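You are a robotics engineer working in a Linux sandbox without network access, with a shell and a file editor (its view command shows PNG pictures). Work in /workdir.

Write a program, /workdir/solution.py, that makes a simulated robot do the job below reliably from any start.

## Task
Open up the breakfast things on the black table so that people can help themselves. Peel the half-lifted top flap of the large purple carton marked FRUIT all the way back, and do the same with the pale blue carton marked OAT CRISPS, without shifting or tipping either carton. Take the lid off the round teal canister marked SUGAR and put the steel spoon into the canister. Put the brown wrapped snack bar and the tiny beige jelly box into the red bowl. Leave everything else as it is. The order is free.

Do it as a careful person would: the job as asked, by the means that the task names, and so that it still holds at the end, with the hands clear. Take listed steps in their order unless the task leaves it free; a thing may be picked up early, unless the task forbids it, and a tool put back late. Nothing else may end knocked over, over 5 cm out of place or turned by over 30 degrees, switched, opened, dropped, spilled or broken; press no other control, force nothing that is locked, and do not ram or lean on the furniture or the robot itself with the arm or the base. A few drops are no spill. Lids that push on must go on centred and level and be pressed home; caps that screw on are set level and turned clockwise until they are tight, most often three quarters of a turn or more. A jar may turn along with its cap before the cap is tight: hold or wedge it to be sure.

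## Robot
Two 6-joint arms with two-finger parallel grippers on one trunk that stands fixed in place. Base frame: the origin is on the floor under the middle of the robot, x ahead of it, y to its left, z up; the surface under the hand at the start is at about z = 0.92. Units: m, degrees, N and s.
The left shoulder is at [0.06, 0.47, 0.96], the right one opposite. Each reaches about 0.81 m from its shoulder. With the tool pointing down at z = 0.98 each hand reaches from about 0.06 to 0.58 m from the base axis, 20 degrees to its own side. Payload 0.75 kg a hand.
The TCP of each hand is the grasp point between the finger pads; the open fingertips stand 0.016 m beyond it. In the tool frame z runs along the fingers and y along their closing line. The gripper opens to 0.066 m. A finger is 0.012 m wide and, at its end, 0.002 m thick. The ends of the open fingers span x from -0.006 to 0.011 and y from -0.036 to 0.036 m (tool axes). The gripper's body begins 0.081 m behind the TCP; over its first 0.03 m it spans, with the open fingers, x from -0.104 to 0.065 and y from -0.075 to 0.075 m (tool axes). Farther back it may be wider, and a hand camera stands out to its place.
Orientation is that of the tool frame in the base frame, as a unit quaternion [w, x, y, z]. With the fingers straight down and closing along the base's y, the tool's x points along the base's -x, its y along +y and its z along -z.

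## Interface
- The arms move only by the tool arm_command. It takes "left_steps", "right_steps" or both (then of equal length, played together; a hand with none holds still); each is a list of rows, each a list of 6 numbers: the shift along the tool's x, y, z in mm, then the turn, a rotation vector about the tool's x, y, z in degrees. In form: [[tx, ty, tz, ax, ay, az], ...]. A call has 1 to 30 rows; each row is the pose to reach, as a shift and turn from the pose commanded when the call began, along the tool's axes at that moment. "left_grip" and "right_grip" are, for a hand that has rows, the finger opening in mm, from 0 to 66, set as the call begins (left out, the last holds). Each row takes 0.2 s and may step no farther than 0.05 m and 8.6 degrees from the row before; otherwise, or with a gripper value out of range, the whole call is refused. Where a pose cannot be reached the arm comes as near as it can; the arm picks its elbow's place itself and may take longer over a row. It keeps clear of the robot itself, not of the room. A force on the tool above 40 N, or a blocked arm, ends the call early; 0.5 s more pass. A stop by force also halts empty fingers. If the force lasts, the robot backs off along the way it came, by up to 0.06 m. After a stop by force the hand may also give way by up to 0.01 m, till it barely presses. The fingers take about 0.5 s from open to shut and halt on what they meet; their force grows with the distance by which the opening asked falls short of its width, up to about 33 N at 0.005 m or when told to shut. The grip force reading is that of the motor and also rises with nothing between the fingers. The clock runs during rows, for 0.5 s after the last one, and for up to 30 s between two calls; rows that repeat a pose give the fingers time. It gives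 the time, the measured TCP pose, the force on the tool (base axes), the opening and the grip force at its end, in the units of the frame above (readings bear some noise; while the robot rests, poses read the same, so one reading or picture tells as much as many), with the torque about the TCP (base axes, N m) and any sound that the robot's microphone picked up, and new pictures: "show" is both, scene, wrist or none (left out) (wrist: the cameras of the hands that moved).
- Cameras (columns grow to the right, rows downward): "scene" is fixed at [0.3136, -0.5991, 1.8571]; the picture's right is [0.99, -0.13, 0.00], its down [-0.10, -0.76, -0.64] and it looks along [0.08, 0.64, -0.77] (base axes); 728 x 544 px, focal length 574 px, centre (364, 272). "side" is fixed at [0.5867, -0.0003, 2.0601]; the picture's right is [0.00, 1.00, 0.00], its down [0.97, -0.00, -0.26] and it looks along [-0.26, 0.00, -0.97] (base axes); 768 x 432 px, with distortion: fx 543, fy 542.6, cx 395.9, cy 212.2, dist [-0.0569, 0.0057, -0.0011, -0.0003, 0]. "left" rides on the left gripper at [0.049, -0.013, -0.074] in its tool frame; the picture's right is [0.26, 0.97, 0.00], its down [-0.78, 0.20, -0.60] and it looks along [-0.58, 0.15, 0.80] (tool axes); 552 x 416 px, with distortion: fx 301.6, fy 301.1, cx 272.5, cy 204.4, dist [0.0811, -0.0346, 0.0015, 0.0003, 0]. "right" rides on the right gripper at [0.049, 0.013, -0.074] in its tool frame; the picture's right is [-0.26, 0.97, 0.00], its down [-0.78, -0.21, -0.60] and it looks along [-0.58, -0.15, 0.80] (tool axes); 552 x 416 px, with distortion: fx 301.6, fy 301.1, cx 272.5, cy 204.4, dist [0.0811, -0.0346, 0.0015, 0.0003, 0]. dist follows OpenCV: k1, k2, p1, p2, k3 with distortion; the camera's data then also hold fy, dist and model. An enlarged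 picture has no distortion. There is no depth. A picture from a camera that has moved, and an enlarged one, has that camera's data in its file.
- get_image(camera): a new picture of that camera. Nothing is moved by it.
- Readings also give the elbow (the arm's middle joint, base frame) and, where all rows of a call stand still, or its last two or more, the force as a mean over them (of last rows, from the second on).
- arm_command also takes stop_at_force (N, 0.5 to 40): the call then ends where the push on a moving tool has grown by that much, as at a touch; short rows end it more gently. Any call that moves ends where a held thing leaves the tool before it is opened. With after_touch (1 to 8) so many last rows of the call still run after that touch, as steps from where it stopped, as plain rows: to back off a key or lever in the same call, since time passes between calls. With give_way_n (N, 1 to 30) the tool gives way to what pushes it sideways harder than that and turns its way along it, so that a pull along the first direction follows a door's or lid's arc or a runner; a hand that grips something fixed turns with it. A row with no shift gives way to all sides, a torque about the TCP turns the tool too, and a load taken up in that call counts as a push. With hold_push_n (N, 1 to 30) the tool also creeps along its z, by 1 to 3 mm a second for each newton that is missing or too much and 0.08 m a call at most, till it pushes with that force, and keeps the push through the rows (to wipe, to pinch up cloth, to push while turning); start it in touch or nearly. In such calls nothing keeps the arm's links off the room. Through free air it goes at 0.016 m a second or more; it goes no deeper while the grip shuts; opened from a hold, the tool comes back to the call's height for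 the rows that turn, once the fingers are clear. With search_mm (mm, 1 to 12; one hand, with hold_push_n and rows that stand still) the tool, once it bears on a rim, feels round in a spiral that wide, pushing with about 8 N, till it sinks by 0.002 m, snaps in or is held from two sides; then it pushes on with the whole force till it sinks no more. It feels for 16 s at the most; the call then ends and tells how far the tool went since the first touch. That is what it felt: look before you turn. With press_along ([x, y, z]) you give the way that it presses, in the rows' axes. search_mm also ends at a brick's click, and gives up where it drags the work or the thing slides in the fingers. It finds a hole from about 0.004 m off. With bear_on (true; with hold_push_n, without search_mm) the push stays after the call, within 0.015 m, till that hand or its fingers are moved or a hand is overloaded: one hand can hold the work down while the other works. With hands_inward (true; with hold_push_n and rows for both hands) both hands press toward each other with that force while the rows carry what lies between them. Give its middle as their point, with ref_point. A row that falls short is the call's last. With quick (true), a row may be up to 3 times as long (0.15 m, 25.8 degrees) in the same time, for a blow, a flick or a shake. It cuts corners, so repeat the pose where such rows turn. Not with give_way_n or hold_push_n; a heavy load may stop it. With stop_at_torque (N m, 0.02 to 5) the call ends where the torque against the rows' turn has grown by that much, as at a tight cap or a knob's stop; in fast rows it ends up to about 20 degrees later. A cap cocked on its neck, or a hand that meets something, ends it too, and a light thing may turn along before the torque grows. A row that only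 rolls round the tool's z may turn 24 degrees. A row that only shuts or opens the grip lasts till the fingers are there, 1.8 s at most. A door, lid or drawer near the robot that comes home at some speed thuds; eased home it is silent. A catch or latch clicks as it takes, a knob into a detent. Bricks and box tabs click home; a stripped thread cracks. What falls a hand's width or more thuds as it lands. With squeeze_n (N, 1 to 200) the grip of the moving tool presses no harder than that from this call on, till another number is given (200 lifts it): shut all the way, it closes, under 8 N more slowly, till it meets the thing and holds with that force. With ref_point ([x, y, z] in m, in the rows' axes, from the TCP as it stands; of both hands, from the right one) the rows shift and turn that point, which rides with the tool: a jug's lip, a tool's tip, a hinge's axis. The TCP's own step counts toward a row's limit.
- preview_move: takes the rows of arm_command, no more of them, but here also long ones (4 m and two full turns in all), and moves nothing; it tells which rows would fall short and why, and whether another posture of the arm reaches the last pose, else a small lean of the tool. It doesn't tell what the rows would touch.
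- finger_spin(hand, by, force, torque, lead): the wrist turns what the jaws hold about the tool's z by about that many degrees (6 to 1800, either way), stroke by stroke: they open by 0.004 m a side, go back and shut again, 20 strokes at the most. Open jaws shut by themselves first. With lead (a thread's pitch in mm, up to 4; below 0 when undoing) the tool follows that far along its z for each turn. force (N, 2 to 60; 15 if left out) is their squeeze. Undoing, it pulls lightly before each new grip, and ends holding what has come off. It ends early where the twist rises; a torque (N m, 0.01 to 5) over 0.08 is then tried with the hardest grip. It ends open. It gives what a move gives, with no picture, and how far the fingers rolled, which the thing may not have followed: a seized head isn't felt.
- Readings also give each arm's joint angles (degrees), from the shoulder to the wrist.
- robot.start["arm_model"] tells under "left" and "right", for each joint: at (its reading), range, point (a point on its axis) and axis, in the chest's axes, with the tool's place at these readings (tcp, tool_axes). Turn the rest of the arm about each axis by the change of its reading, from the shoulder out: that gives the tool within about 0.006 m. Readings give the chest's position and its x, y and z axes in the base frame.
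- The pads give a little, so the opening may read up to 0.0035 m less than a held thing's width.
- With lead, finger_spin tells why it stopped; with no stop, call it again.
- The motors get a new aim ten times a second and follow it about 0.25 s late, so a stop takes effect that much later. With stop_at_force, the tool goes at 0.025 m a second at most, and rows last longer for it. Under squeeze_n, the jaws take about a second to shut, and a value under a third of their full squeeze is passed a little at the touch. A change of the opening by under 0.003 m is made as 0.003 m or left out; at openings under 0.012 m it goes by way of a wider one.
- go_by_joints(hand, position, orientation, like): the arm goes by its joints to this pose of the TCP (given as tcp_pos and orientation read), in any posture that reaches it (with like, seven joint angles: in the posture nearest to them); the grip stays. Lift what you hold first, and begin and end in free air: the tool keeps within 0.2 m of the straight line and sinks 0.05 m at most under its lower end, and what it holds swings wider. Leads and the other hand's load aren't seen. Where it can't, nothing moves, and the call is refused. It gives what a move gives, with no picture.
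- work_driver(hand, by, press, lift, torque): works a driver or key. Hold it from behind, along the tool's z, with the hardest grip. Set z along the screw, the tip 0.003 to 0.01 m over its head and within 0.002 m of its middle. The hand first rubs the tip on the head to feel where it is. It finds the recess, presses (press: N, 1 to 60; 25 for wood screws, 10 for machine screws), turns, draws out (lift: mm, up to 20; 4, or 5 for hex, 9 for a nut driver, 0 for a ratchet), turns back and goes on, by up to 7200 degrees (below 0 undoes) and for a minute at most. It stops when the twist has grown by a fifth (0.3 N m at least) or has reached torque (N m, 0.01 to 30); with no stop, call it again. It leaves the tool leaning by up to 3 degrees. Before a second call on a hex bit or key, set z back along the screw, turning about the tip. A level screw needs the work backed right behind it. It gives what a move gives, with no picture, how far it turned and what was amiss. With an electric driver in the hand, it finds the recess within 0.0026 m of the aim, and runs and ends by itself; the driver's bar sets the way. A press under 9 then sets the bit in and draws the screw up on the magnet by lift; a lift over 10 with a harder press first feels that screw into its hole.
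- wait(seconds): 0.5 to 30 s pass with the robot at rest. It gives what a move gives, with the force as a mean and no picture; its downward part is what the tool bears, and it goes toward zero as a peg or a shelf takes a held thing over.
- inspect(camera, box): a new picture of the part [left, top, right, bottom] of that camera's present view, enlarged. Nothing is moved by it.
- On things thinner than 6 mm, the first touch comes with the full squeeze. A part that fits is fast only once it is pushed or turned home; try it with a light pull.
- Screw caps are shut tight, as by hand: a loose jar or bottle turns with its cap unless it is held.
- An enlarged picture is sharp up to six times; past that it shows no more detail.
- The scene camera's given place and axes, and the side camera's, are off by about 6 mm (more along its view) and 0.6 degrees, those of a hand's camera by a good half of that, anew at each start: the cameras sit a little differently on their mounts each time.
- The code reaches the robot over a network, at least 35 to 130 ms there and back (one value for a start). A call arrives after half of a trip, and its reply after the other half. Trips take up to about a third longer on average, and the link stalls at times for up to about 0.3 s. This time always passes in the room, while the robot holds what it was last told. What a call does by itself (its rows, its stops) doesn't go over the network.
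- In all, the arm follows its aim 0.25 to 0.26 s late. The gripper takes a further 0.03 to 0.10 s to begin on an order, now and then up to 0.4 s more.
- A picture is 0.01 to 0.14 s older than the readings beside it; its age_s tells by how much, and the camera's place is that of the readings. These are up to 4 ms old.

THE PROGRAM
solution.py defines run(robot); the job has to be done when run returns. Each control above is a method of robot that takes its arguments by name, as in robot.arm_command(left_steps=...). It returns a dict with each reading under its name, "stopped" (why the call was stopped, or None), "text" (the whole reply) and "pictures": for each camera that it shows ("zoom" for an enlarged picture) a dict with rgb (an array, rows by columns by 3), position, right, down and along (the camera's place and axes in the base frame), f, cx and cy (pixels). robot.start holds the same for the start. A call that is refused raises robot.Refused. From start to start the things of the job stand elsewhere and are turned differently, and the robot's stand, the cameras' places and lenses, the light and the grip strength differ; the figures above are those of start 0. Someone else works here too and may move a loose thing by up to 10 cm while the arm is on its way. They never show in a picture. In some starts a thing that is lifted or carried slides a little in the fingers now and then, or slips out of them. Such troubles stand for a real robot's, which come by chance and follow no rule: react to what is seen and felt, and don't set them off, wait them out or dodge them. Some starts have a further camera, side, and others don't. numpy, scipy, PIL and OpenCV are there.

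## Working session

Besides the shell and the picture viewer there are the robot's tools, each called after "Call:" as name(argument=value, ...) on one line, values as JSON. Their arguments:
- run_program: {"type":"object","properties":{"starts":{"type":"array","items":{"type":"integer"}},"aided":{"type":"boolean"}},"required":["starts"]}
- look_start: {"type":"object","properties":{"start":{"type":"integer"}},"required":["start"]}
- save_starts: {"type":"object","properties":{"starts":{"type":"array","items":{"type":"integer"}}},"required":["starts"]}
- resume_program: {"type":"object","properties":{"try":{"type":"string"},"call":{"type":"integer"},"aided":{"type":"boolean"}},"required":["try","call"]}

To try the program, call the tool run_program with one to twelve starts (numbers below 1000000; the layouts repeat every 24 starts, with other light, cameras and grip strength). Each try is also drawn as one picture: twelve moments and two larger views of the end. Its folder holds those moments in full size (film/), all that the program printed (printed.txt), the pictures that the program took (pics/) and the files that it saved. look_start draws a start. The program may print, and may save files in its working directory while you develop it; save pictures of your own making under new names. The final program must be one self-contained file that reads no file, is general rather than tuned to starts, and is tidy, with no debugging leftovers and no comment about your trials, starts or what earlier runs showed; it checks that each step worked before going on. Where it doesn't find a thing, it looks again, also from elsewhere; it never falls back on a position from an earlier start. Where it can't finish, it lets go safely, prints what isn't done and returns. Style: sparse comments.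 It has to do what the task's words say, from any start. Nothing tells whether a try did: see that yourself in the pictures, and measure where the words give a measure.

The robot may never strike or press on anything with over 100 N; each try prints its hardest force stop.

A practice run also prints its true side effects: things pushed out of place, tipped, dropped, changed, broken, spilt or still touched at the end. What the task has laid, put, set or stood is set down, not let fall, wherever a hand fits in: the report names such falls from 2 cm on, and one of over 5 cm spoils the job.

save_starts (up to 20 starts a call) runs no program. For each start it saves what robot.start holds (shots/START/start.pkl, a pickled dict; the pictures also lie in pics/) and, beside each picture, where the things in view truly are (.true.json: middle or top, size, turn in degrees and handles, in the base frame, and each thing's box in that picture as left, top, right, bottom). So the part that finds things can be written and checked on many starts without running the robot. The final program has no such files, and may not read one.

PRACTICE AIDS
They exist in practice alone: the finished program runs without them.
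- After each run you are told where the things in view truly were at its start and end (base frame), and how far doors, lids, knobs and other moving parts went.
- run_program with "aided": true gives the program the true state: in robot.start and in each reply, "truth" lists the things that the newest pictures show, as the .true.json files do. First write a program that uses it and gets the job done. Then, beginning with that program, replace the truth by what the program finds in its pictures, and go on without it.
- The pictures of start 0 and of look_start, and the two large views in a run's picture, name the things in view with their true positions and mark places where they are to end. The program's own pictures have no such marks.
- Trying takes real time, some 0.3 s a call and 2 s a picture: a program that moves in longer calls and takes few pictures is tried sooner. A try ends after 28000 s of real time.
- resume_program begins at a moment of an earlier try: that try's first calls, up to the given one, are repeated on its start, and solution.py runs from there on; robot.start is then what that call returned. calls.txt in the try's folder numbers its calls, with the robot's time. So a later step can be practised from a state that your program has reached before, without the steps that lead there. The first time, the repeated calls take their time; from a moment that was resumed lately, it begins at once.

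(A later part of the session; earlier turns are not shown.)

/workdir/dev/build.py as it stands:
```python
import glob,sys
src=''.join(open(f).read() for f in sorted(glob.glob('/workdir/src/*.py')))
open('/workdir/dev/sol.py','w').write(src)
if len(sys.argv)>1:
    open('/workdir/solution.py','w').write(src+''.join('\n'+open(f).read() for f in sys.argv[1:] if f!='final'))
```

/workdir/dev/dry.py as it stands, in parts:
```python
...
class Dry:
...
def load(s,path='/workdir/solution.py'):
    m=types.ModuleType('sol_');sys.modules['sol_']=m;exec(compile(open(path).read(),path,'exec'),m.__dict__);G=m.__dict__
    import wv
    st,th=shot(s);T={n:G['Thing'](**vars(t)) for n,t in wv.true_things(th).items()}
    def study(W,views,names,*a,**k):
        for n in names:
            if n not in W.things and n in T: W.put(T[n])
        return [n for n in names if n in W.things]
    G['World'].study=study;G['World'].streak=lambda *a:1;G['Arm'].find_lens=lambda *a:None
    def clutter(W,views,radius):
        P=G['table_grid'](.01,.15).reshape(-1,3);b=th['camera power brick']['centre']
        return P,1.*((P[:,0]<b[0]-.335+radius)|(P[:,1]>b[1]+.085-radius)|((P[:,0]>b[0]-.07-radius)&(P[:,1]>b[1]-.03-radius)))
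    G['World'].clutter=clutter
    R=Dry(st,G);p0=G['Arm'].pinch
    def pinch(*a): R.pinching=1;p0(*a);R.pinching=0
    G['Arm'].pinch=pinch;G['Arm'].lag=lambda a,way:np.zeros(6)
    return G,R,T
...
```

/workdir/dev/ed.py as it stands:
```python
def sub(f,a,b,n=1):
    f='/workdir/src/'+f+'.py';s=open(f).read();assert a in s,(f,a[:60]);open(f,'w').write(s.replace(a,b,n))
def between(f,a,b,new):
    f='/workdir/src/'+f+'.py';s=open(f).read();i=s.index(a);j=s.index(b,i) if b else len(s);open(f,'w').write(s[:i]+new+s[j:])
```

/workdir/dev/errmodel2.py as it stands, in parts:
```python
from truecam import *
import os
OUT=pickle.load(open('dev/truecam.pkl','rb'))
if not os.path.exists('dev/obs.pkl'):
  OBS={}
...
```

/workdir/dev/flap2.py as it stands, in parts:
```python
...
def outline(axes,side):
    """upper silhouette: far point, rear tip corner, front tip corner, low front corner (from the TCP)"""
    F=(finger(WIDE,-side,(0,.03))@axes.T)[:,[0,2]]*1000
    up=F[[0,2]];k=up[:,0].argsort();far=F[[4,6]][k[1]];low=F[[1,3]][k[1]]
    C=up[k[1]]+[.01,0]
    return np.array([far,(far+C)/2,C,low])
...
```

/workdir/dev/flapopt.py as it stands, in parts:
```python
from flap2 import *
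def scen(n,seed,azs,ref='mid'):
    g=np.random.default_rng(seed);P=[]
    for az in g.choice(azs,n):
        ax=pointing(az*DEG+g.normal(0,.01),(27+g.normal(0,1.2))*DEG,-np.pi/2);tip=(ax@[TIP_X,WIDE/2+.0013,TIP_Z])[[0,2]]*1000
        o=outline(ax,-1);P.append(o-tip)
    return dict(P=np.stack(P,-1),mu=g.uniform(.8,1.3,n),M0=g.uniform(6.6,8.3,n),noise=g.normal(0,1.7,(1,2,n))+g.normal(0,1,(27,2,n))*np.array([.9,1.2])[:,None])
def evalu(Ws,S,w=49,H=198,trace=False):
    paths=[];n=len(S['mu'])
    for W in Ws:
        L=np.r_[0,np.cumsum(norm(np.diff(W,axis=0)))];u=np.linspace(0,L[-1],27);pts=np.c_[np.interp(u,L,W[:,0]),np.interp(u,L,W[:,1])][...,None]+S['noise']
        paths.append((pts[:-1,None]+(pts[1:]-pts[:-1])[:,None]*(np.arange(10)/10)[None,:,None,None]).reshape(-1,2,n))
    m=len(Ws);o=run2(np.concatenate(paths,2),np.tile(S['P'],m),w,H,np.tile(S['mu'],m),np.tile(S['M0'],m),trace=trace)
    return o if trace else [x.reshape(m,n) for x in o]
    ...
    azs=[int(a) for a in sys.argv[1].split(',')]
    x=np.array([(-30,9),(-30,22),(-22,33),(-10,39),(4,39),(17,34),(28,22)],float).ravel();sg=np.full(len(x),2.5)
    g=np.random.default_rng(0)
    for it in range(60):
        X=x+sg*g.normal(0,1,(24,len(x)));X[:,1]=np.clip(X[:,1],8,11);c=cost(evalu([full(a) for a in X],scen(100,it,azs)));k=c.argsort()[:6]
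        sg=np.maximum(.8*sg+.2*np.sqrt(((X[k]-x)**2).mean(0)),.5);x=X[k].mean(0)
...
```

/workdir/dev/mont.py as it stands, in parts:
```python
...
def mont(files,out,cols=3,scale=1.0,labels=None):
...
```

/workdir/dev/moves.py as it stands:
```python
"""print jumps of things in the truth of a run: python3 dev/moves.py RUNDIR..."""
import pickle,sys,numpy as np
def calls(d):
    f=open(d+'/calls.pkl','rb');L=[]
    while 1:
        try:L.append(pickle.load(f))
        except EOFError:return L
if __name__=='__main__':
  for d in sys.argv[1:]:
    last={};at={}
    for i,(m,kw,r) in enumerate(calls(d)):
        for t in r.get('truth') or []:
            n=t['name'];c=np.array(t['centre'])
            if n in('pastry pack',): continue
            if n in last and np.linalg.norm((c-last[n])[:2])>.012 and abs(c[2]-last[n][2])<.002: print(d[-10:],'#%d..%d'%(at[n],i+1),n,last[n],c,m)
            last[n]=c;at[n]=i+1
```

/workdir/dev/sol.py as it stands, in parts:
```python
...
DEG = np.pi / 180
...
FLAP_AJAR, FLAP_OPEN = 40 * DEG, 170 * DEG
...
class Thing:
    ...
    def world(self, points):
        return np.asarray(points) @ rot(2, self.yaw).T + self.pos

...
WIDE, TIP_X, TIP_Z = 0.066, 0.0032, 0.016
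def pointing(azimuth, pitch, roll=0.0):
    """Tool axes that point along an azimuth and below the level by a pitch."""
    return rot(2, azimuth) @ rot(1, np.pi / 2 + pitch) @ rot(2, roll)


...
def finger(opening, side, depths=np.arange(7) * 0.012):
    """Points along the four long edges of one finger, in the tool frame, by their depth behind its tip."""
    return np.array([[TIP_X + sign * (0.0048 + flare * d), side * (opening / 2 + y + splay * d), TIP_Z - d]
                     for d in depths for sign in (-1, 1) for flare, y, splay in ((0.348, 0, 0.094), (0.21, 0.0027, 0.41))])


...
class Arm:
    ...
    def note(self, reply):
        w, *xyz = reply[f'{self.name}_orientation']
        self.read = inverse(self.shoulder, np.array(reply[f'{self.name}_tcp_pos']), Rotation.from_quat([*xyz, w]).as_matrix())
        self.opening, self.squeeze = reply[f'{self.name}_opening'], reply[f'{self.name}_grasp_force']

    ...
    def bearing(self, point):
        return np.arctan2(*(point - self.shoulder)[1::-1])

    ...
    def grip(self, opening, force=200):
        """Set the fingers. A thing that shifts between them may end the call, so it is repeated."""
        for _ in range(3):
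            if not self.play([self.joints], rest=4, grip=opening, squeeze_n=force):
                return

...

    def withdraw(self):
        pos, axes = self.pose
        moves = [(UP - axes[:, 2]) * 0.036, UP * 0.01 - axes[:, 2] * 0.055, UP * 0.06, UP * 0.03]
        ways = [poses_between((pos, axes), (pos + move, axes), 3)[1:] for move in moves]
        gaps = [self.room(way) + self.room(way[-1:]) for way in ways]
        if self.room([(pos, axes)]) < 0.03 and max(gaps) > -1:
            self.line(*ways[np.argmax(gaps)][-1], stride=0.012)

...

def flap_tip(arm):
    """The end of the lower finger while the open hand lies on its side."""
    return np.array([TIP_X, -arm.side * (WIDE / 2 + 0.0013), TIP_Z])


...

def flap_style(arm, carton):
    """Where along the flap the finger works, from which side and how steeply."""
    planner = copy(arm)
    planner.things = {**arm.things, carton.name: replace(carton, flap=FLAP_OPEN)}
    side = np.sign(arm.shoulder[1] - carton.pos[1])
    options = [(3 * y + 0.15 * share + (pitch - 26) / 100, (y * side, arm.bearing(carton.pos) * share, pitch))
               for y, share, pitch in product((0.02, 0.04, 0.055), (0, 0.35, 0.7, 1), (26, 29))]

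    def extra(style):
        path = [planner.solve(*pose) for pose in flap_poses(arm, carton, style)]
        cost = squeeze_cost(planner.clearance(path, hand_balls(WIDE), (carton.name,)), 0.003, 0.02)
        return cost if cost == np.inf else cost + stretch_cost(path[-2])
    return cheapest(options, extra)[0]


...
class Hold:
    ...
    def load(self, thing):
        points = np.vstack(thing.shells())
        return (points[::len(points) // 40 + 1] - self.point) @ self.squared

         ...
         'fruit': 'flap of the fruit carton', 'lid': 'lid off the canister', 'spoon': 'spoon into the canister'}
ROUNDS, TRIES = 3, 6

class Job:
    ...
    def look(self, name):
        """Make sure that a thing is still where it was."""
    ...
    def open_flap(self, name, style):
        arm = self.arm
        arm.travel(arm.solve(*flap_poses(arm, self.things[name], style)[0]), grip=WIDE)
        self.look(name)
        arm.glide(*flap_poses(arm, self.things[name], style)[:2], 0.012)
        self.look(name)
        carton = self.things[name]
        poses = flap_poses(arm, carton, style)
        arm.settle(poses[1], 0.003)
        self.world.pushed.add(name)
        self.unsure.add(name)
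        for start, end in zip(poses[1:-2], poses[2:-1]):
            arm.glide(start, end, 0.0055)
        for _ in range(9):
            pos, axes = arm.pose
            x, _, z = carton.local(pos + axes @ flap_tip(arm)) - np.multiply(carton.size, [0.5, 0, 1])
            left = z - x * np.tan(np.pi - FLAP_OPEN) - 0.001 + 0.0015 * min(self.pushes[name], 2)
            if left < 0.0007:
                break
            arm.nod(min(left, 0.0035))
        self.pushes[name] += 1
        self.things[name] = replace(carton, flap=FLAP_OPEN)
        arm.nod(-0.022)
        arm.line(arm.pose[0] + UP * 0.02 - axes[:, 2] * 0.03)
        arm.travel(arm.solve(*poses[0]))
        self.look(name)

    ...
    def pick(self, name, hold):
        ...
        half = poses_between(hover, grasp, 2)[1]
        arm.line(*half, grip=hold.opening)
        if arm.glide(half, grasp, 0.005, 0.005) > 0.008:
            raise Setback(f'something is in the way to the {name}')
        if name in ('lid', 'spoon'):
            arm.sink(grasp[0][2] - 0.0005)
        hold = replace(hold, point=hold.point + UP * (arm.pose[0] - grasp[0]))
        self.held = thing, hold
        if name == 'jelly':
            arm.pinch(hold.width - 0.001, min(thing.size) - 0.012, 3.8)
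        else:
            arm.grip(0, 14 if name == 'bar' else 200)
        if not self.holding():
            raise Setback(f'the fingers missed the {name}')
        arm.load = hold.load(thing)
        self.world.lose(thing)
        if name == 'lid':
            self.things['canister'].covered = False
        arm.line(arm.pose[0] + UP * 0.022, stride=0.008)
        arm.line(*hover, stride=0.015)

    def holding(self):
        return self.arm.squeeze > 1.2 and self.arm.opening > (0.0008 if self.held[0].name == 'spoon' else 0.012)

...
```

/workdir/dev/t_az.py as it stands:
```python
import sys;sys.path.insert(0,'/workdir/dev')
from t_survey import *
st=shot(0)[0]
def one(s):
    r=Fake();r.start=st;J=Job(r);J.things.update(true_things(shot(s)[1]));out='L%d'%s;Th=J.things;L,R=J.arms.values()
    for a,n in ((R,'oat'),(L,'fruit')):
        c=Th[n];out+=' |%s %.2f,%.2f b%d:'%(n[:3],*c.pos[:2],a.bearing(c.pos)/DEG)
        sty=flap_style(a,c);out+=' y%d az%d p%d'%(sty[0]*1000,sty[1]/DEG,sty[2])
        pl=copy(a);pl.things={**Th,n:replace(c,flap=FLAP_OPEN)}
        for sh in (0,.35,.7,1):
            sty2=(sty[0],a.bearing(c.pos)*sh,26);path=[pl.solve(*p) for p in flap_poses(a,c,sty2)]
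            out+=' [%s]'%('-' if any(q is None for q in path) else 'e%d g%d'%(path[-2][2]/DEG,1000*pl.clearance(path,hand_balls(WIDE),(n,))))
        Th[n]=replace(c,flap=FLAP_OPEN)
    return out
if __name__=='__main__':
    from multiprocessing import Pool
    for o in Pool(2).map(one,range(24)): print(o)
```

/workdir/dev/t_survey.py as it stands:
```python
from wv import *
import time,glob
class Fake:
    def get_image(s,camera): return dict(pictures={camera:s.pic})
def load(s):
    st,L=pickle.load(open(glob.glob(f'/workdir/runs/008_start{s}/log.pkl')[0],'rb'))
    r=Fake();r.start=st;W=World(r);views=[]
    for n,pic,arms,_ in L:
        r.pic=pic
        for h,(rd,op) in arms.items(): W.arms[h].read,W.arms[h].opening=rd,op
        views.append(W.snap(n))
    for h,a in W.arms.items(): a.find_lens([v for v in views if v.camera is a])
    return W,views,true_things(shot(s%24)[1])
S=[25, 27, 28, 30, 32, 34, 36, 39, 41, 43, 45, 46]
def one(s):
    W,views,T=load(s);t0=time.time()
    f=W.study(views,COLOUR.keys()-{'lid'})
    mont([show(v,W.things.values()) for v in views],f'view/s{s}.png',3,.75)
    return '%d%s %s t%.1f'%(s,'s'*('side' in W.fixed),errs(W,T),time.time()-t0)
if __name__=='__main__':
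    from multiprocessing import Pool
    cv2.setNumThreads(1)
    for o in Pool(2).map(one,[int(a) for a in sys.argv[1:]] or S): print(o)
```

```bash
cd /workdir && python3 - <<'E'
s=open('dev/flapopt.py').read()
s=s.replace("def scen(n,seed,azs,ref='mid'):","import os\nROLL=float(os.environ.get('ROLL',0))\ndef scen(n,seed,azs,ref='mid'):")
s=s.replace("(27+g.normal(0,1.2))*DEG,-np.pi/2);tip=(ax@[TIP_X,WIDE/2+.0013,TIP_Z])[[0,2]]*1000\n        o=outline(ax,-1);P.append(o-tip)","(27+g.normal(0,1.2))*DEG,-np.pi/2+ROLL*az*DEG)\n        o=outline(ax,-1);P.append(o-o[2])")
s=s.replace("X[:,1]=np.clip(X[:,1],8,11)","X[:,1]=np.clip(X[:,1],9,12);X[:,3]=np.maximum(X[:,3],9)").replace("range(60)","range(70)")
open('dev/flapopt.py','w').write(s)
E
export OMP_NUM_THREADS=1; python3 - <<'E'
import sys;sys.path.insert(0,'/workdir/dev')
from flap2 import *
for az in (0,12,25,40):
  for rl in (-.5,-.25,0,.25,.5):
    ax=pointing(az*DEG,26*DEG,-np.pi/2+rl*az*DEG);F=(finger(WIDE,1,(0,.05))@ax.T)[:,[0,2]]*1000;o=outline(ax,-1)
    print(az,rl,'upper %.0f'%(np.arctan2(*(o[0]-o[2])[::-1]*[1,-1])/DEG),'lowest tip %.1f, lowest at 50mm %.1f'%(F[:4,1].min()-o[2,1],F[4:,1].min()-o[2,1]),end=' | ')
  print()
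E
(python3 dev/flapopt.py 0,12 > /tmp/a.out & python3 dev/flapopt.py 25,35 > /tmp/b.out; wait); cat /tmp/a.out /tmp/b.out
```

```text
0 -0.5 upper 21 lowest tip -2.4, lowest at 50mm 1.1 | 0 -0.25 upper 21 lowest tip -2.4, lowest at 50mm 1.1 | 0 0 upper 21 lowest tip -2.4, lowest at 50mm 1.1 | 0 0.25 upper 21 lowest tip -2.4, lowest at 50mm 1.1 | 0 0.5 upper 21 lowest tip -2.4, lowest at 50mm 1.1 | 
12 -0.5 upper 25 lowest tip -3.3, lowest at 50mm -0.7 | 12 -0.25 upper 24 lowest tip -2.9, lowest at 50mm 0.1 | 12 0 upper 23 lowest tip -2.4, lowest at 50mm 1.1 | 12 0.25 upper 22 lowest tip -2.4, lowest at 50mm 0.6 | 12 0.5 upper 20 lowest tip -2.4, lowest at 50mm 0.2 | 
25 -0.5 upper 32 lowest tip -4.2, lowest at 50mm -2.3 | 25 -0.25 upper 30 lowest tip -3.4, lowest at 50mm -0.8 | 25 0 upper 27 lowest tip -2.4, lowest at 50mm 1.1 | 25 0.25 upper 24 lowest tip -2.4, lowest at 50mm 0.2 | 25 0.5 upper 21 lowest tip -2.4, lowest at 50mm -0.5 | 
40 -0.5 upper 46 lowest tip -5.2, lowest at 50mm -3.9 | 40 -0.25 upper 41 lowest tip -3.9, lowest at 50mm -1.8 | 40 0 upper 35 lowest tip -2.4, lowest at 50mm 1.1 | 40 0.25 upper 30 lowest tip -2.4, lowest at 50mm -0.3 | 40 0.5 upper 24 lowest tip -2.3, lowest at 50mm -0.9 | 
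[0, 12] cost 22.5 [[-14.8, 9.4], [-36.2, 19.5], [-28.3, 30.2], [-13.9, 34.8], [5.6, 40.2], [15.9, 36.2], [26.2, 21.0]]
az 0 fw 50/95/max [ 1.1  5.2 32.2] bw [ 0.2  4.6 10.5] fw>6: 3.2% unopened 2.8% ex 1.79
az 12 fw 50/95/max [ 1.2  5.6 32. ] bw [ 0.3  5.2 10.6] fw>6: 4.5% unopened 2.2% ex 1.81
az 25 fw 50/95/max [ 1.9  8.7 31.7] bw [ 1.   6.9 13.2] fw>6: 16.5% unopened 2.0% ex 2.03
az 40 fw 50/95/max [ 9.4 15.3 34.9] bw [ 2.3 10.7 14.7] fw>6: 82.2% unopened 4.8% ex 3.32
[25, 35] cost 25.9 [[-27.0, 9.2], [-35.0, 21.1], [-24.4, 36.1], [-10.2, 40.0], [9.2, 38.0], [19.0, 31.3], [25.7, 19.8]]
az 0 fw 50/95/max [ 1.5  5.2 30.1] bw [1.5 4.5 6.3] fw>6: 3.2% unopened 2.0% ex 2.66
az 12 fw 50/95/max [ 1.5  5.1 29.9] bw [1.2 4.2 7.1] fw>6: 3.0% unopened 1.5% ex 2.52
az 25 fw 50/95/max [ 1.7  5.1 28.5] bw [0.8 4.2 8.6] fw>6: 3.0% unopened 1.5% ex 2.39
az 40 fw 50/95/max [ 2.8  5.9 27.3] bw [ 0.2  5.8 10.1] fw>6: 4.2% unopened 0.5% ex 2.56
```

```bash
cd /workdir
python3 - <<'E'
s=open('dev/flapopt.py').read()
s=s.replace("M0=g.uniform(6.6,8.3,n)","M0=g.uniform(7.2,8.3,n)").replace("(27+g.normal(0,1.2))*DEG","(PITCH+g.normal(0,1.2))*DEG").replace("ROLL=float","PITCH=float(os.environ.get('PITCH',26));ROLL=float")
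s=s.replace("[(-30,9),(-30,22),(-22,33),(-10,39),(4,39),(17,34),(28,22)]","[(-20,10),(-14,16),(-10,26),(-4,34),(7,37),(18,32),(27,21)]")
open('dev/flapopt.py','w').write(s)
E
export OMP_NUM_THREADS=1; (ROLL=.5 python3 dev/flapopt.py 0,12,25,40 > /tmp/a.out & ROLL=.3 PITCH=16 python3 dev/flapopt.py 0,12,25,40 > /tmp/b.out; wait); cat /tmp/a.out /tmp/b.out
```

```text
[0, 12, 25, 40] cost 13.8 [[-18.0, 9.3], [-14.8, 9.1], [-8.0, 28.8], [0.5, 37.9], [14.4, 39.4], [22.0, 32.6], [27.7, 19.8]]
az 0 fw 50/95/max [ 0.9  4.2 10.7] bw [-0.   2.4 10.8] fw>6: 1.5% unopened 0.0% ex 1.65
az 12 fw 50/95/max [ 0.9  4.2 10.7] bw [-0.   2.4 11.5] fw>6: 1.5% unopened 0.0% ex 1.64
az 25 fw 50/95/max [ 0.9  4.2 10.7] bw [-0.   2.8 11.4] fw>6: 1.5% unopened 0.0% ex 1.63
az 40 fw 50/95/max [ 0.8  4.5 10.7] bw [-0.   4.7 12.8] fw>6: 1.8% unopened 0.0% ex 1.67
[0, 12, 25, 40] cost 9.1 [[-13.3, 9.7], [-18.8, 9.1], [-9.4, 30.2], [-0.7, 39.3], [13.9, 41.9], [21.5, 34.7], [27.0, 22.1]]
az 0 fw 50/95/max [0.7 3.8 7.5] bw [-0.   1.5  9.4] fw>6: 0.5% unopened 0.0% ex 1.29
az 12 fw 50/95/max [0.7 3.7 7.5] bw [-0.   1.3  9.1] fw>6: 0.5% unopened 0.0% ex 1.28
az 25 fw 50/95/max [0.7 3.4 7.5] bw [-0.   1.5  9.3] fw>6: 0.5% unopened 0.0% ex 1.26
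az 40 fw 50/95/max [0.6 3.2 7.5] bw [-0.   2.3 11.1] fw>6: 0.5% unopened 0.0% ex 1.25
```

```bash
cd /workdir && cat > /tmp/v.py <<'E'
import sys;sys.path.insert(0,'/workdir/dev')
from flapopt import *
V={'opt':[(-52,9.3),(-14.8,9.1),(-8,28.8),(.5,37.9),(14.4,39.4),(22,32.6),(27.7,19.8),(29,10)],
'A':[(-52,10),(-20,10),(-9,28),(0,37),(13,39),(25,28),(29,10)],
'B':[(-52,10),(-18,10),(-8,28),(1,37),(14,38),(25,27),(29,10)],
'C':[(-52,10),(-22,10),(-9,27),(1,36),(14,38),(25,27),(29,10)],
'D':[(-52,10),(-17,10),(-7,29),(2,38),(14,39),(25,28),(29,10)],
'E':[(-52,10),(-18,10),(-7,27),(2,36),(14,38),(25,27),(29,10)]}
for k,W in V.items():
    out=k
    for mu,M0,dz in((1,8,0),(1,8,-4),(1,8,4),(.6,8,0),(1.3,8,0),(1,7,0)):
        S=scen(300,5,[0,12,25,40]);S['mu'][:]=mu;S['M0'][:]=M0;S['noise'][:,1]+=dz;th,fw,bw,ex=[x[0] for x in evalu([np.array(W,float)],S)]
        out+=' | %.0f/%.0f %.0f/%.0f u%.0f'%(*np.percentile(fw,[50,97]),*np.percentile(bw,[50,97]),100*(th<145).mean())
    print(out)
E
ROLL=.4 OMP_NUM_THREADS=1 python3 /tmp/v.py
```

```text
opt | 1/4 -0/5 u0 | 2/9 -0/0 u2 | 0/3 7/17 u0 | 0/3 -0/5 u0 | 1/8 -0/5 u0 | 3/29 -0/5 u7
A | 1/4 -0/4 u0 | 3/11 -0/0 u4 | 1/3 5/15 u0 | 0/3 -0/4 u0 | 2/6 -0/4 u0 | 3/30 -0/4 u9
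B | 2/4 -0/2 u0 | 3/30 -0/0 u7 | 1/3 3/14 u0 | 0/3 -0/1 u0 | 2/7 -0/2 u1 | 4/31 -0/2 u15
C | 2/5 -0/1 u0 | 4/31 -0/0 u13 | 1/3 2/12 u0 | 0/4 -0/0 u0 | 2/7 -0/1 u0 | 5/31 -0/1 u23
D | 1/4 -0/4 u0 | 2/28 -0/0 u4 | 1/3 6/16 u0 | 0/3 -0/4 u0 | 2/8 -0/4 u0 | 3/31 -0/4 u10
E | 2/5 -0/0 u0 | 4/32 -0/0 u19 | 1/3 2/11 u0 | 0/4 -0/0 u0 | 2/9 -0/1 u0 | 6/31 -0/0 u32
```

```bash
cd /workdir && cat > dev/t_jit.py <<'E'
from flap2 import *
for run,k,side,rows in pickle.load(open(sys.argv[1],'rb')):
    if not run.startswith(sys.argv[2]): continue
    out=[]
    for r in rows:
        P=outline(r[1],side)+r[0][[0,2]]*1000
        if P[2,0]>-38: out.append('%.0f,%.0f'%(P[2,0],P[2,1]-float(sys.argv[3])))
    print(run[4:],k[:3],' '.join(out[:22]))
E
python3 dev/t_jit.py dev/flaplog.pkl 017 1.2
```

```text
start10 oat -36,9 -32,11 -29,16 -25,20 -22,24 -20,29 -17,32 -12,33 -7,33 -1,35 3,33 6,32 11,33 17,33 22,31 25,28 30,24 34,21 33,17 30,14 28,11 25,8
start10 fru -35,7 -32,7 -29,12 -25,15 -22,20 -18,25 -15,29 -13,33 -8,35 -3,35 3,34 7,34 11,34 16,34 22,35 26,31 31,28 34,23 38,21 43,18 40,14 39,11
start3 oat -38,11 -34,9 -28,10 -24,14 -22,18 -18,23 -16,27 -13,32 -8,32 -3,32 1,33 6,34 12,33 17,34 21,34 25,30 30,25 34,26 38,22 36,17 34,11 32,9
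start3 fru -36,12 -34,15 -32,19 -29,25 -25,28 -21,32 -19,36 -13,38 -10,37 -3,40 1,38 6,40 10,40 15,40 19,35 24,33 28,30 33,29 37,22 35,18 33,14 30,11
start5 oat -33,11 -29,14 -28,19 -24,24 -21,28 -16,33 -12,33 -8,34 -3,32 2,34 7,33 12,34 18,36 20,29 25,31 29,26 34,23 32,19 30,16 27,13 24,9 22,7
start5 fru -37,13 -32,13 -29,17 -25,24 -23,27 -19,32 -17,35 -13,37 -7,39 -3,40 1,41 7,42 11,41 16,41 21,40 25,40 30,39 34,33 38,28 42,23 40,20 38,17
start6 oat -36,10 -30,10 -27,13 -25,17 -21,22 -18,27 -16,30 -11,31 -5,33 -1,32 5,33 9,33 14,34 19,33 23,29 28,28 31,22 35,20 32,15 29,11 27,8 26,7
start6 fru -36,6 -31,6 -28,11 -25,14 -22,20 -19,23 -15,27 -12,32 -8,32 -3,32 2,33 6,32 11,31 16,32 21,33 24,28 30,27 34,24 37,18 41,12 39,9 38,6
```

```bash
cd /workdir && python3 - <<'E'
import sys;sys.path.insert(0,'/workdir/dev')
from ed import *
between('h_plan','def flap_tip','def flap_style','''def flap_tip(arm, axes):
    """The foremost upper corner of the lower finger while the open hand lies on its side."""
    return max(finger(WIDE, -arm.side, [0])[::2], key=lambda corner: axes[0] @ corner)


def flap_line(carton):
    """The way of a fingertip, as x and z from the hinge. It slides outward on the flap until that stands upright, and
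    passes close under the tuck tab: any lower would tip the carton, any higher would lift it by the tab."""
    width = carton.size[0]
    return np.array([(-width - 0.09, 0.021), (-width - 0.025, 0.011), (-0.019, 0.0105), (-0.009, width - 0.02),
                     (0, width - 0.0113), (0.014, width - 0.0097), (width - 0.024, width - 0.021), (width - 0.02, 0.0095)])


def flap_poses(arm, carton, style):
    y, azimuth = style
    axes = pointing(azimuth, 26 * DEG, arm.side * np.pi / 2 + 0.4 * azimuth)
    tip = axes @ flap_tip(arm, axes)
    return [(carton.world([x + carton.size[0] / 2, y, z + carton.size[2]]) - tip, axes) for x, z in flap_line(carton)]


''')
sub('h_plan','''"""Where along the flap the finger works, from which side and how steeply."""''','''"""Where along the flap the finger works, and from which side."""''')
sub('h_plan','''    options = [(3 * y + 0.15 * share + (pitch - 26) / 100, (y * side, arm.bearing(carton.pos) * share, pitch))
               for y, share, pitch in product((0.02, 0.04, 0.055), (0, 0.35, 0.7, 1), (26, 29))]''','''    options = [(3 * y + 0.2 * share, (y * side, arm.bearing(carton.pos) * share))
               for y, share in product((0.02, 0.04, 0.055), (0, 0.35, 0.7, 1))]''')
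sub('i_job',"flap_tip(arm))","flap_tip(arm, axes))")
sub('i_job',"np.tan(np.pi - FLAP_OPEN) - 0.001 +","np.tan(np.pi - FLAP_OPEN) - 0.0022 +")
# jelly
between('f_arm','    def pinch','    def withdraw','')
sub('i_job','''        if name == 'jelly':
            arm.pinch(hold.width - 0.001, min(thing.size) - 0.012, 3.8)
        else:
            arm.grip(0, 14 if name == 'bar' else 200)
''','''        if name == 'jelly':
            arm.grip(0, 1)
''')
sub('i_job','''        return self.arm.squeeze > 1.2 and self.arm.opening > (0.0008 if self.held[0].name == 'spoon' else 0.012)''','''        """Shut the fingers and tell whether the thing is between them."""
        name = self.held[0].name
        self.arm.grip(0, SQUEEZE.get(name, 200))
        return self.arm.opening > (0.0008 if name == 'spoon' else 0.012)''')
sub('i_job',"ROUNDS, TRIES","SQUEEZE = {'jelly': 2.5, 'bar': 14}\nROUNDS, TRIES")
sub('f_arm',"self.opening, self.squeeze = reply[f'{self.name}_opening'], reply[f'{self.name}_grasp_force']","self.opening = reply[f'{self.name}_opening']")
s=open('/workdir/dev/dry.py').read()
s=s.replace(";p0=G['Arm'].pinch\n    def pinch(*a): R.pinching=1;p0(*a);R.pinching=0\n    G['Arm'].pinch=pinch;",";")
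open('/workdir/dev/dry.py','w').write(s)
s=open('/workdir/dev/t_az.py').read()
s=s.replace("out+=' y%d az%d p%d'%(sty[0]*1000,sty[1]/DEG,sty[2])","out+=' y%d az%d'%(sty[0]*1000,sty[1]/DEG) if sty else ' NONE';sty=sty or (.055*a.side,0)").replace("*sh,26)","*sh)").replace("'e%d g%d'%(path[-2][2]/DEG,","'e%d w%d g%d'%(path[-2][2]/DEG,min(q[4] for q in path)/DEG,")
open('/workdir/dev/t_az.py','w').write(s)
E
python3 dev/build.py && OMP_NUM_THREADS=1 python3 dev/t_az.py | sed 's/ 0\.[0-9]*,-\?0\.[0-9]*//g'
```

```text
L0 |oat b41: y-55 az28 [-] [e31 w44 g14] [e39 w31 g12] [e39 w26 g14] |fru b-28: y20 az0 [e56 w42 g10] [e59 w33 g11] [e61 w25 g11] [e62 w22 g10]
L1 |oat b41: y-55 az41 [-] [e28 w45 g14] [e37 w32 g12] [e37 w27 g15] |fru b-27: y20 az0 [e57 w41 g10] [e60 w33 g11] [e62 w25 g11] [e62 w22 g10]
L2 |oat b41: y-55 az41 [-] [e29 w45 g14] [e37 w31 g12] [e37 w27 g15] |fru b-27: y20 az0 [e57 w42 g10] [e60 w33 g11] [e62 w25 g11] [e62 w22 g10]
L3 |oat b40: y-55 az28 [e22 w58 g14] [e36 w43 g14] [e43 w30 g12] [e42 w26 g14] |fru b-29: y20 az0 [e53 w44 g10] [e57 w34 g11] [e60 w26 g11] [e60 w22 g10]
L4 |oat b40: y-55 az28 [-] [e33 w44 g14] [e41 w31 g12] [e41 w26 g14] |fru b-28: y20 az0 [e54 w43 g10] [e58 w34 g11] [e61 w26 g11] [e61 w22 g10]
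L5 |oat b28: y-20 az0 [e55 w44 g14] [e59 w35 g15] [e61 w27 g14] [e62 w24 g12] |fru b-40: y55 az-28 [-] [e32 w43 g11] [e39 w30 g10] [e39 w25 g10]
L6 |oat b31: y-55 az22 [e31 w48 g14] [e38 w37 g15] [e42 w28 g13] [e41 w26 g12] |fru b-33: y55 az-23 [-] [e28 w38 g11] [e34 w28 g10] [e33 w25 g10]
L7 |oat b29: y-40 az10 [e42 w45 g14] [e47 w36 g15] [e50 w27 g14] [e50 w25 g12] |fru b-36: y55 az-25 [-] [e25 w41 g11] [e33 w29 g10] [e32 w25 g10]
L8 |oat b30: y-20 az0 [e52 w46 g14] [e56 w36 g15] [e60 w27 g14] [e60 w24 g12] |fru b-39: y55 az-27 [e24 w56 g10] [e37 w41 g11] [e43 w29 g10] [e43 w24 g10]
L9 |oat b38: y-55 az13 [e33 w55 g14] [e42 w41 g14] [e48 w29 g13] [e48 w25 g13] |fru b-31: y20 az0 [e48 w47 g10] [e53 w36 g11] [e56 w27 g10] [e56 w23 g10]
L10 |oat b33: y-20 az11 [e44 w50 g14] [e50 w39 g15] [e54 w29 g13] [e55 w24 g12] |fru b-37: y55 az-12 [e38 w52 g10] [e46 w38 g11] [e50 w27 g10] [e50 w23 g10]
L11 |oat b31: y-55 az22 [e31 w48 g14] [e38 w37 g15] [e42 w28 g13] [e41 w26 g12] |fru b-33: y55 az-23 [-] [e28 w38 g11] [e34 w28 g10] [e33 w25 g10]
L12 |oat b34: y-55 az12 [e40 w50 g14] [e46 w38 g15] [e50 w28 g13] [e50 w25 g12] |fru b-33: y55 az-11 [e41 w48 g10] [e47 w36 g11] [e50 w26 g10] [e50 w23 g10]
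L13 |oat b35: y-40 az12 [e42 w51 g14] [e49 w39 g15] [e53 w29 g13] [e53 w24 g11] |fru b-34: y40 az-12 [e42 w50 g10] [e48 w38 g11] [e52 w27 g10] [e52 w23 g10]
L14 |oat b30: y-55 az10 [e34 w46 g14] [e40 w36 g15] [e43 w27 g14] [e43 w25 g12] |fru b-34: y55 az-23 [-] [e25 w39 g11] [e32 w28 g10] [e31 w25 g10]
L15 |oat b36: y-55 az12 [e42 w51 g14] [e49 w38 g14] [e53 w28 g13] [e53 w24 g13] |fru b-33: y20 az-11 [e40 w51 g10] [e47 w39 g11] [e51 w28 g10] [e52 w23 g10]
L16 |oat b34: y-20 az12 [e40 w52 g14] [e47 w40 g15] [e51 w30 g13] [e52 w25 g12] |fru b-35: y55 az-12 [e43 w50 g10] [e49 w37 g11] [e53 w27 g10] [e53 w23 g10]
L17 |oat b34: y-55 az12 [e39 w50 g14] [e45 w38 g15] [e49 w28 g13] [e49 w25 g12] |fru b-33: y55 az-11 [e40 w48 g10] [e46 w36 g11] [e49 w26 g10] [e49 w23 g10]
L18 |oat b37: y-55 az13 [e38 w53 g14] [e46 w40 g14] [e51 w29 g13] [e50 w25 g13] |fru b-32: y20 az-11 [e44 w49 g10] [e50 w37 g11] [e54 w27 g10] [e54 w23 g10]
L19 |oat b36: y-55 az12 [e43 w51 g14] [e50 w38 g14] [e54 w28 g13] [e53 w24 g13] |fru b-33: y20 az-11 [e40 w51 g10] [e47 w39 g11] [e51 w28 g10] [e51 w23 g10]
L20 |oat b34: y-40 az12 [e44 w50 g14] [e51 w38 g15] [e55 w28 g13] [e54 w24 g11] |fru b-35: y55 az-12 [e44 w49 g10] [e50 w37 g11] [e54 w26 g10] [e53 w23 g10]
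L21 |oat b34: y-55 az24 [-] [e27 w40 g15] [e33 w29 g13] [e33 w26 g12] |fru b-30: y55 az-21 [e32 w45 g10] [e38 w35 g11] [e42 w26 g10] [e41 w24 g10]
L22 |oat b39: y-55 az27 [e27 w57 g14] [e39 w42 g14] [e45 w30 g13] [e45 w25 g14] |fru b-30: y20 az0 [e51 w45 g10] [e55 w35 g11] [e58 w26 g10] [e58 w22 g10]
L23 |oat b32: y-20 az11 [e45 w50 g14] [e51 w39 g15] [e55 w29 g13] [e55 w24 g12] |fru b-37: y55 az-13 [e37 w52 g10] [e45 w38 g11] [e50 w27 g10] [e49 w23 g10]
```

```bash
cd /workdir && cat dev/v3.py dev/chain.py dev/v1.py; grep -n "study" runs/017_start6/dev.txt | grep "'oat'" | cut -c1-60,100-260 | tail -8; grep -n "study" runs/017_start5/dev.txt | tail -16 | cut -c1-140
```

```text
"""chain replay overlay: v3.py COLS SCALE run:n,n"""
from chain import *
ims=[];lab=[]
for a in sys.argv[3:]:
    d,ns=a.split(':');ns=[int(x) for x in ns.split(',')]
    for J,n,views,names,found,truth,cpu in chain('runs/'+d):
        if n in ns:
            for v in (views if len(views)<4 else [v for v in views if v.camera.name=='left']):
                ims.append(show(v,list(J.things.values())));lab.append(f'{d}:{n} {found}')
        if n>=max(ns): break
mont(ims,'view/m.png',int(sys.argv[1]),float(sys.argv[2]),lab)
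"""replay all studies of runs in a chain with the present code; errors of the TCP relative to the thing looked at"""
import sys;sys.path.insert(0,'/workdir/dev')
from replay import *
import replay,time
from moves import calls
CAM={}
for r in pickle.load(open('/workdir/dev/model_cams.pkl','rb')): CAM.setdefault((r['run'],r['n']),[]).append(r);r['origin'],r['axes']=r['model']
def chain(d):
    r=Fake();r.start=pickle.load(open(d+'/start.pkl','rb'));J=Job(r);W=J.world;last={}
    for n in sorted(int(f[-7:-4]) for f in glob.glob(d+'/study_*.pkl')):
        st,raws,names,truth=pickle.load(open(d+'/study_%03d.pkl'%n,'rb'))
        S={k:Thing(**{a:b for a,b in v.items() if a in Thing.__dataclass_fields__}) for k,v in st['things'].items()}
        for k in list(W.things):
            if k not in S: W.lose(W.things[k])
        for k,t in S.items():
            i=W.index[k][0]-len(W.cov)+len(st['cov'])
            if k not in W.things or t.inside!=W.things[k].inside or (k not in LANDMARKS+CARTONS and abs(st['cov'][i,i]-.03**2)<1e-9): W.put(t)
            W.things[k].covered,W.things[k].with_spoon=t.covered,t.with_spoon
            if k in CARTONS and abs(t.flap-FLAP_OPEN)<1e-9: W.things[k].flap=FLAP_OPEN;W.pushed.add(k)
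        for k,a in W.arms.items():
            if not W.aligned: a.error[12:]=st['lens'][k]
        views=[]
        for name,pic,arms in raws:
            r.pic=pic
            for h,(rd,op,ld) in arms.items(): W.arms[h].read,W.arms[h].opening,W.arms[h].load=rd,op,ld
            views.append(W.snap(name))
        names=[x for x in names if x]
        t0=time.process_time();found=W.study(views,names)
        yield J,n,views,names,found,truth,time.process_time()-t0
def tipfit(J,d,L,n,k,arm):
    c=J.things[k];out=[];last=None;p0=None;keep=arm.read
    for m,kw,r in L[n:]:
        if m!='arm_command': break
        T=[t for t in r['truth'] if t['name']==TN[k]+' flap']
        if not T: continue
        T=T[0];a=T['now'];p0=p0 or T['pivot'];arm.note(r);pos,axes=arm.pose
        x,_,z=c.local(pos+axes@flap_tip(arm))-np.multiply(c.size,[.5,0,1]);x-=T['pivot'][0]-p0[0]
        if last is not None and a>last+1 and 105<a<169.5 and z<.045: out.append((a,1000*(x*np.sin(a*DEG)+z*np.cos(a*DEG))))
        last=a
    arm.read=keep;o=np.array(out)
    if len(o)>4 and o[:,0].max()>140: return np.median(o[o[:,0]<125,1]) if (o[:,0]<125).any() else np.nan,np.median(o[o[:,0]>138,1])
def one(d):
    out=[];L=calls(d)
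    for J,n,views,names,found,truth,cpu in chain(d):
        row=dict(run=d[5:],n=n,names=names,found=found,cpu=cpu);out.append(row)
        if len(names)!=1 or not found: continue
        k=names[0];v=views[0];t=J.things[k]
        if k in CARTONS:
            T=truth[TN[k]+' flap'];row['flap']=(T['now'],t.flap/DEG);row['pos']=(t.pos-T['pivot']+[t.size[0]/2,0,0])[:2]*1000
            row['tip']=tipfit(J,d,L,n,k,v.camera)
        for c in CAM.get((d[5:],n),[]):
            if k in c['things'] and not(d[5:]=='017_start6' and k=='oat' and n>130):
                l,le,la=c['lens'];tcp=lambda o,A:o-A.T@la@(l+le)
                row['rel']=((tcp(v.origin,v.axes)-t.pos)-(tcp(c['origin'],c['axes'])-c['things'][k]['pos']))*1000;row['ang']=norm(turn_vector(v.axes.T@c['axes']))/DEG
    return out
if __name__=='__main__':
    from multiprocessing import Pool
    R=sum(Pool(2).map(one,sorted(glob.glob('runs/%s_start*'%sys.argv[1])),1),[]);pickle.dump(R,open('dev/chain.out','wb'))
    for k in COLOUR:
        E=np.array([r['rel'] for r in R if 'rel' in r and r['names']==[k]]);A=[r['ang'] for r in R if 'rel' in r and r['names']==[k]]
        if len(E): print('%-8s'%k,len(E),'mean',E.mean(0).round(1),'rms',np.sqrt((E**2).mean(0)).round(1),'max',abs(E).max(0).round(0),'ang med %.1f max %.1f'%(np.median(A),max(A)))
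    T=[(r['run'],r['names'][0],r['tip']) for r in R if r.get('tip')];print('tip',' '.join('%s%s:%+.0f,%+.0f'%(a[1:3]+'/'+a[9:],b[0],*c) for a,b,c in T));X=np.array([c for *_,c in T]);print('tip mean',np.nanmean(X,0),'sd',np.nanstd(X,0))
    print('flap',' '.join('%.0f:%+.0f'%(a,b-a) for a,b in (r['flap'] for r in R if 'flap' in r) if a>45))
    print('missed',[(r['run'],r['n'],r['names'][0]) for r in R if len(r['names'])==1 and not r['found']],'cpu %.2f'%np.mean([r['cpu'] for r in R if len(r['names'])==1]))
import sys;sys.path.insert(0,'dev')
from replay import *
import replay
ims=[];lab=[]
for a in sys.argv[3:]:
    d,ns=a.split(':');replay.rdir=lambda s:'runs/'+d
    for n in ns.split(','):
        J,views,names,truth=restore(0,int(n));f=J.world.study(views,names)
        v=views[0];ims.append(show(v,list(J.things.values())));lab.append(f'{d}:{n} {f}')
mont(ims,'view/m.png',int(sys.argv[1]),float(sys.argv[2]),lab)
177:  study160 ['oat'] found ['oat'] :: oat -40,30/-0 fl120(
181:  study163 ['oat'] found ['oat'] :: oat -6,42/3 fl120(11
185:  study166 ['oat'] found ['oat'] :: oat -2,41/3 fl120(11
194:  study174 ['oat'] found ['oat'] :: oat -4,41/4 fl120(11
227:  study206 ['oat'] found ['oat'] :: oat -3,39/4 fl169(17
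232:  study210 ['bowl', 'canister', 'fruit', 'oat', 'spoon']at', 'spoon'] :: bowl 2,5/0 | canister 2,2/0 | fruit 0,2/-0 fl39(40) piv[0.627, 0.112, 1.111] | oat -4,40/5 fl169(170) piv[0.651, -0.167, 1.118] | spoon 1,1/-1 c
290:  study264 ['bowl', 'canister', 'fruit', 'oat', 'spoon']at', 'spoon'] :: bowl 2,6/0 | canister 1,2/0 | fruit 0,1/-0 fl170(166) piv[0.626, 0.112, 1.111] | oat -5,41/5 fl169(170) piv[0.651, -0.167, 1.118] | spoon 2,2/-1
338:  study308 ['bowl', 'canister', 'fruit', 'oat', 'spoon',it', 'oat', 'lid', 'spoon'] :: bowl 2,6/0 | canister 3,3/0 | fruit 0,1/-0 fl171(166) piv[0.626, 0.112, 1.111] | oat -5,41/6 fl169(170) piv[0.651, -0.167, 1.118] 
346:  study317 ['canister'] found ['canister'] :: canister -1,1/0 cpu0.2
353:  study323 ['canister'] found ['canister'] :: canister -1,1/0 cpu0.2
385:  study354 ['lid', ''] found ['lid'] :: lid 1,0/0 cpu0.3
388:  study356 ['bowl', 'canister', 'fruit', 'oat', 'spoon', 'lid'] found ['bowl', 'canister', 'fruit', 'oat', 'lid', 'spoon'] :: bowl 2,3/0
392:  study359 ['spoon'] found ['spoon'] :: spoon 1,1/1 cpu0.3
396:  study362 ['spoon'] found ['spoon'] :: spoon 2,0/0 cpu0.2
403:  study368 ['spoon'] found ['spoon'] :: spoon 3,0/0 cpu0.2
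423:  study387 ['canister'] found [] :: canister -1,2/0 cpu0.1
427:  study390 ['canister'] found [] :: canister -1,2/0 cpu0.1
431:  study393 ['canister'] found [] :: canister -1,2/0 cpu0.1
435:  study396 ['canister'] found [] :: canister -1,2/0 cpu0.1
439:  study399 ['canister'] found [] :: canister -1,2/0 cpu0.1
443:  study402 ['canister'] found [] :: canister -1,2/0 cpu0.1
463:  study421 ['bowl', 'fruit', 'oat', 'lid'] found ['bowl', 'fruit', 'oat', 'lid'] :: bowl 2,3/0 | fruit -2,2/-4 fl166(154) piv[0.587, 0.0
470:  study427 ['canister', ''] found ['canister'] :: canister -1,2/0 cpu0.2
475:  study431 ['canister'] found ['canister'] :: canister 0,2/0 cpu0.2
```

```bash
cd /workdir && python3 dev/build.py && OMP_NUM_THREADS=1 python3 dev/v3.py 4 0.62 017_start6:160,163 017_start5:387,431
```

```text
(no output)
```

View /workdir/view/m.png

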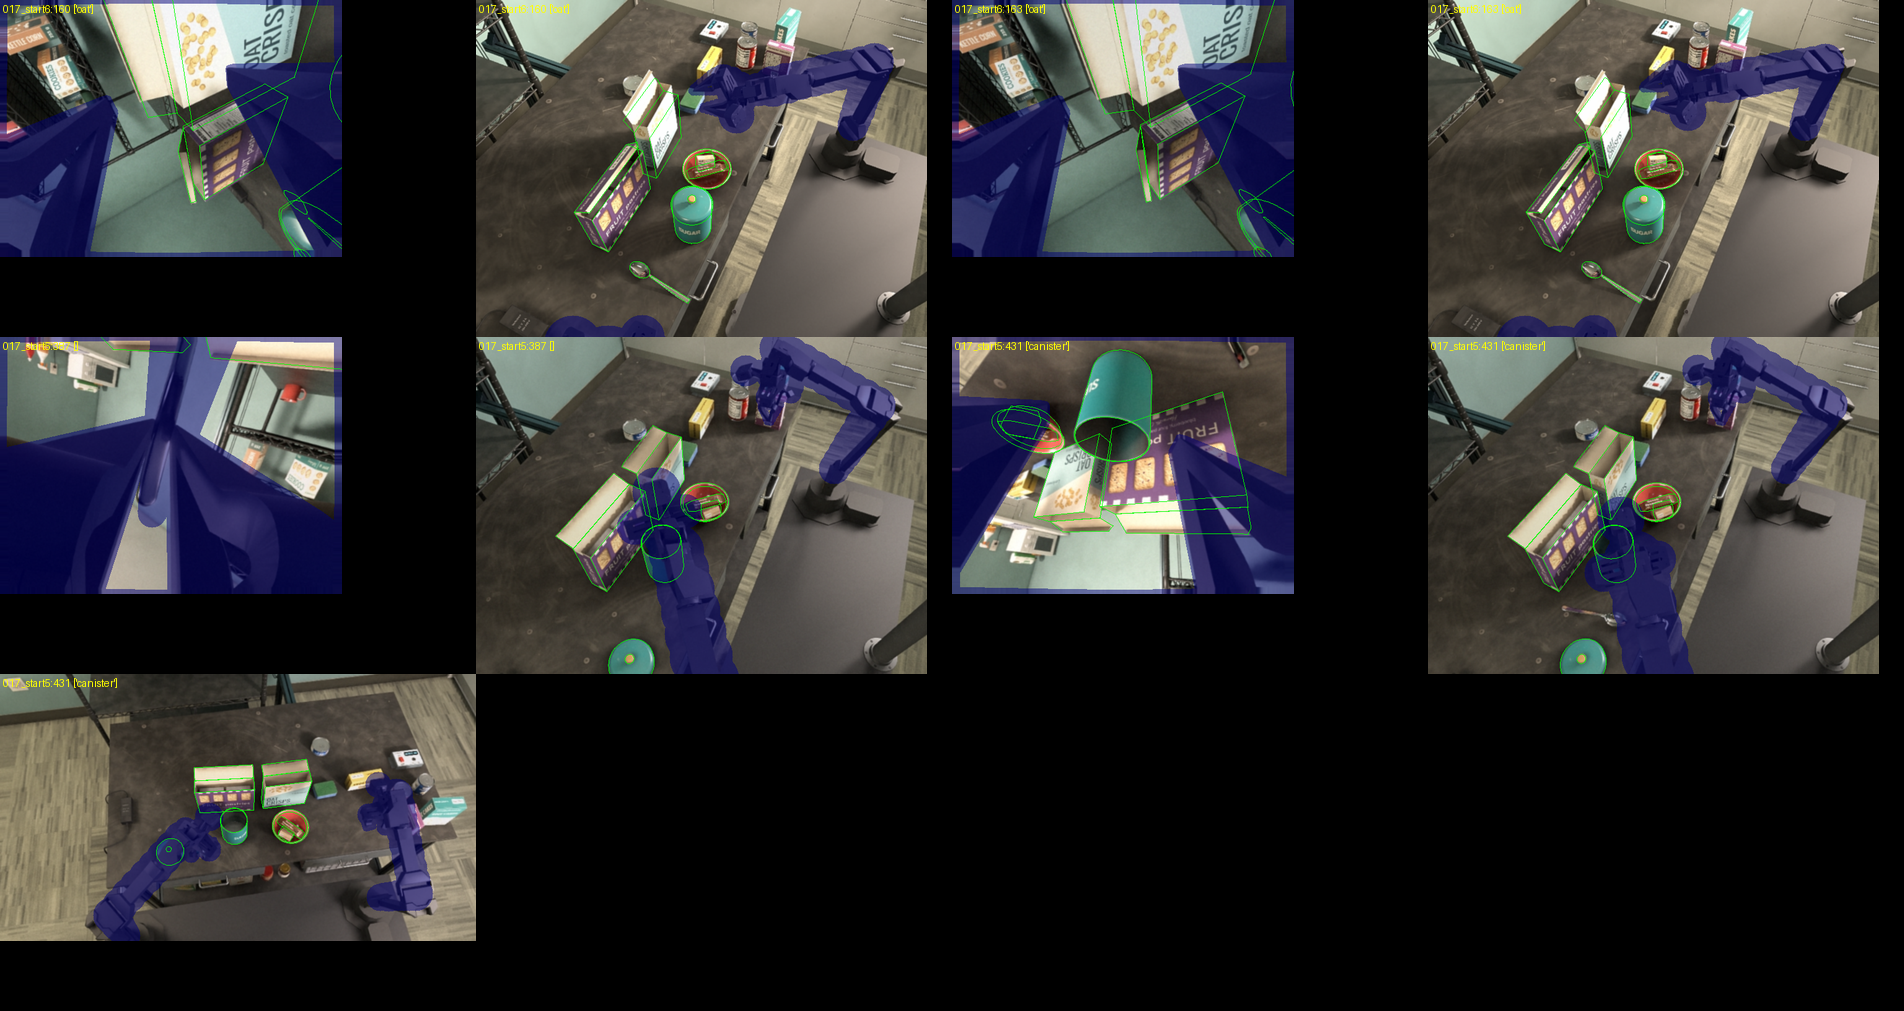

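```bash
cd /workdir
for s in 3 6 10; do grep "study" runs/017_start$s/dev.txt | tail -1 | cut -c1-60; done; cat > /tmp/v.py <<'E'
import sys;sys.path.insert(0,'/workdir/dev')
from replay import *
import replay
ims=[]
for s in (3,6,10,5):
    d='runs/017_start%d'%s;f=sorted(glob.glob(d+'/study_*.pkl'))[-1];st,raws,names,truth=pickle.load(open(f,'rb'))
    ims.append(np.asarray(raws[0][1]['rgb'],np.uint8))
    print(s,{k:truth['spoon'][k] for k in truth['spoon'] if k in('centre','size','yaw','tilt')},truth['canister']['centre'])
mont(ims,'view/m.png',4,.8,['']*4)
E
python3 /tmp/v.py
```

```text
  study357 ['canister'] found ['canister'] :: canister 0,-4/
  study367 ['canister'] found ['canister'] :: canister 3,1/0
  study327 ['canister'] found ['canister'] :: canister 3,2/0
3 {'centre': [0.433, 0.137, 1.01], 'size': [0.189, 0.039, 0.018], 'yaw': 134.0, 'tilt': 66} [0.417, 0.153, 0.987]
6 {'centre': [0.409, 0.041, 1.01], 'size': [0.189, 0.039, 0.018], 'yaw': 135.0, 'tilt': 66} [0.392, 0.056, 0.987]
10 {'centre': [0.377, 0.025, 1.01], 'size': [0.189, 0.039, 0.018], 'yaw': 119.0, 'tilt': 66} [0.362, 0.042, 0.987]
5 {'centre': [0.419, 0.191, 0.929], 'size': [0.189, 0.039, 0.018], 'yaw': -170.0, 'tilt': 0} [0.43, 0.032, 0.987]
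```

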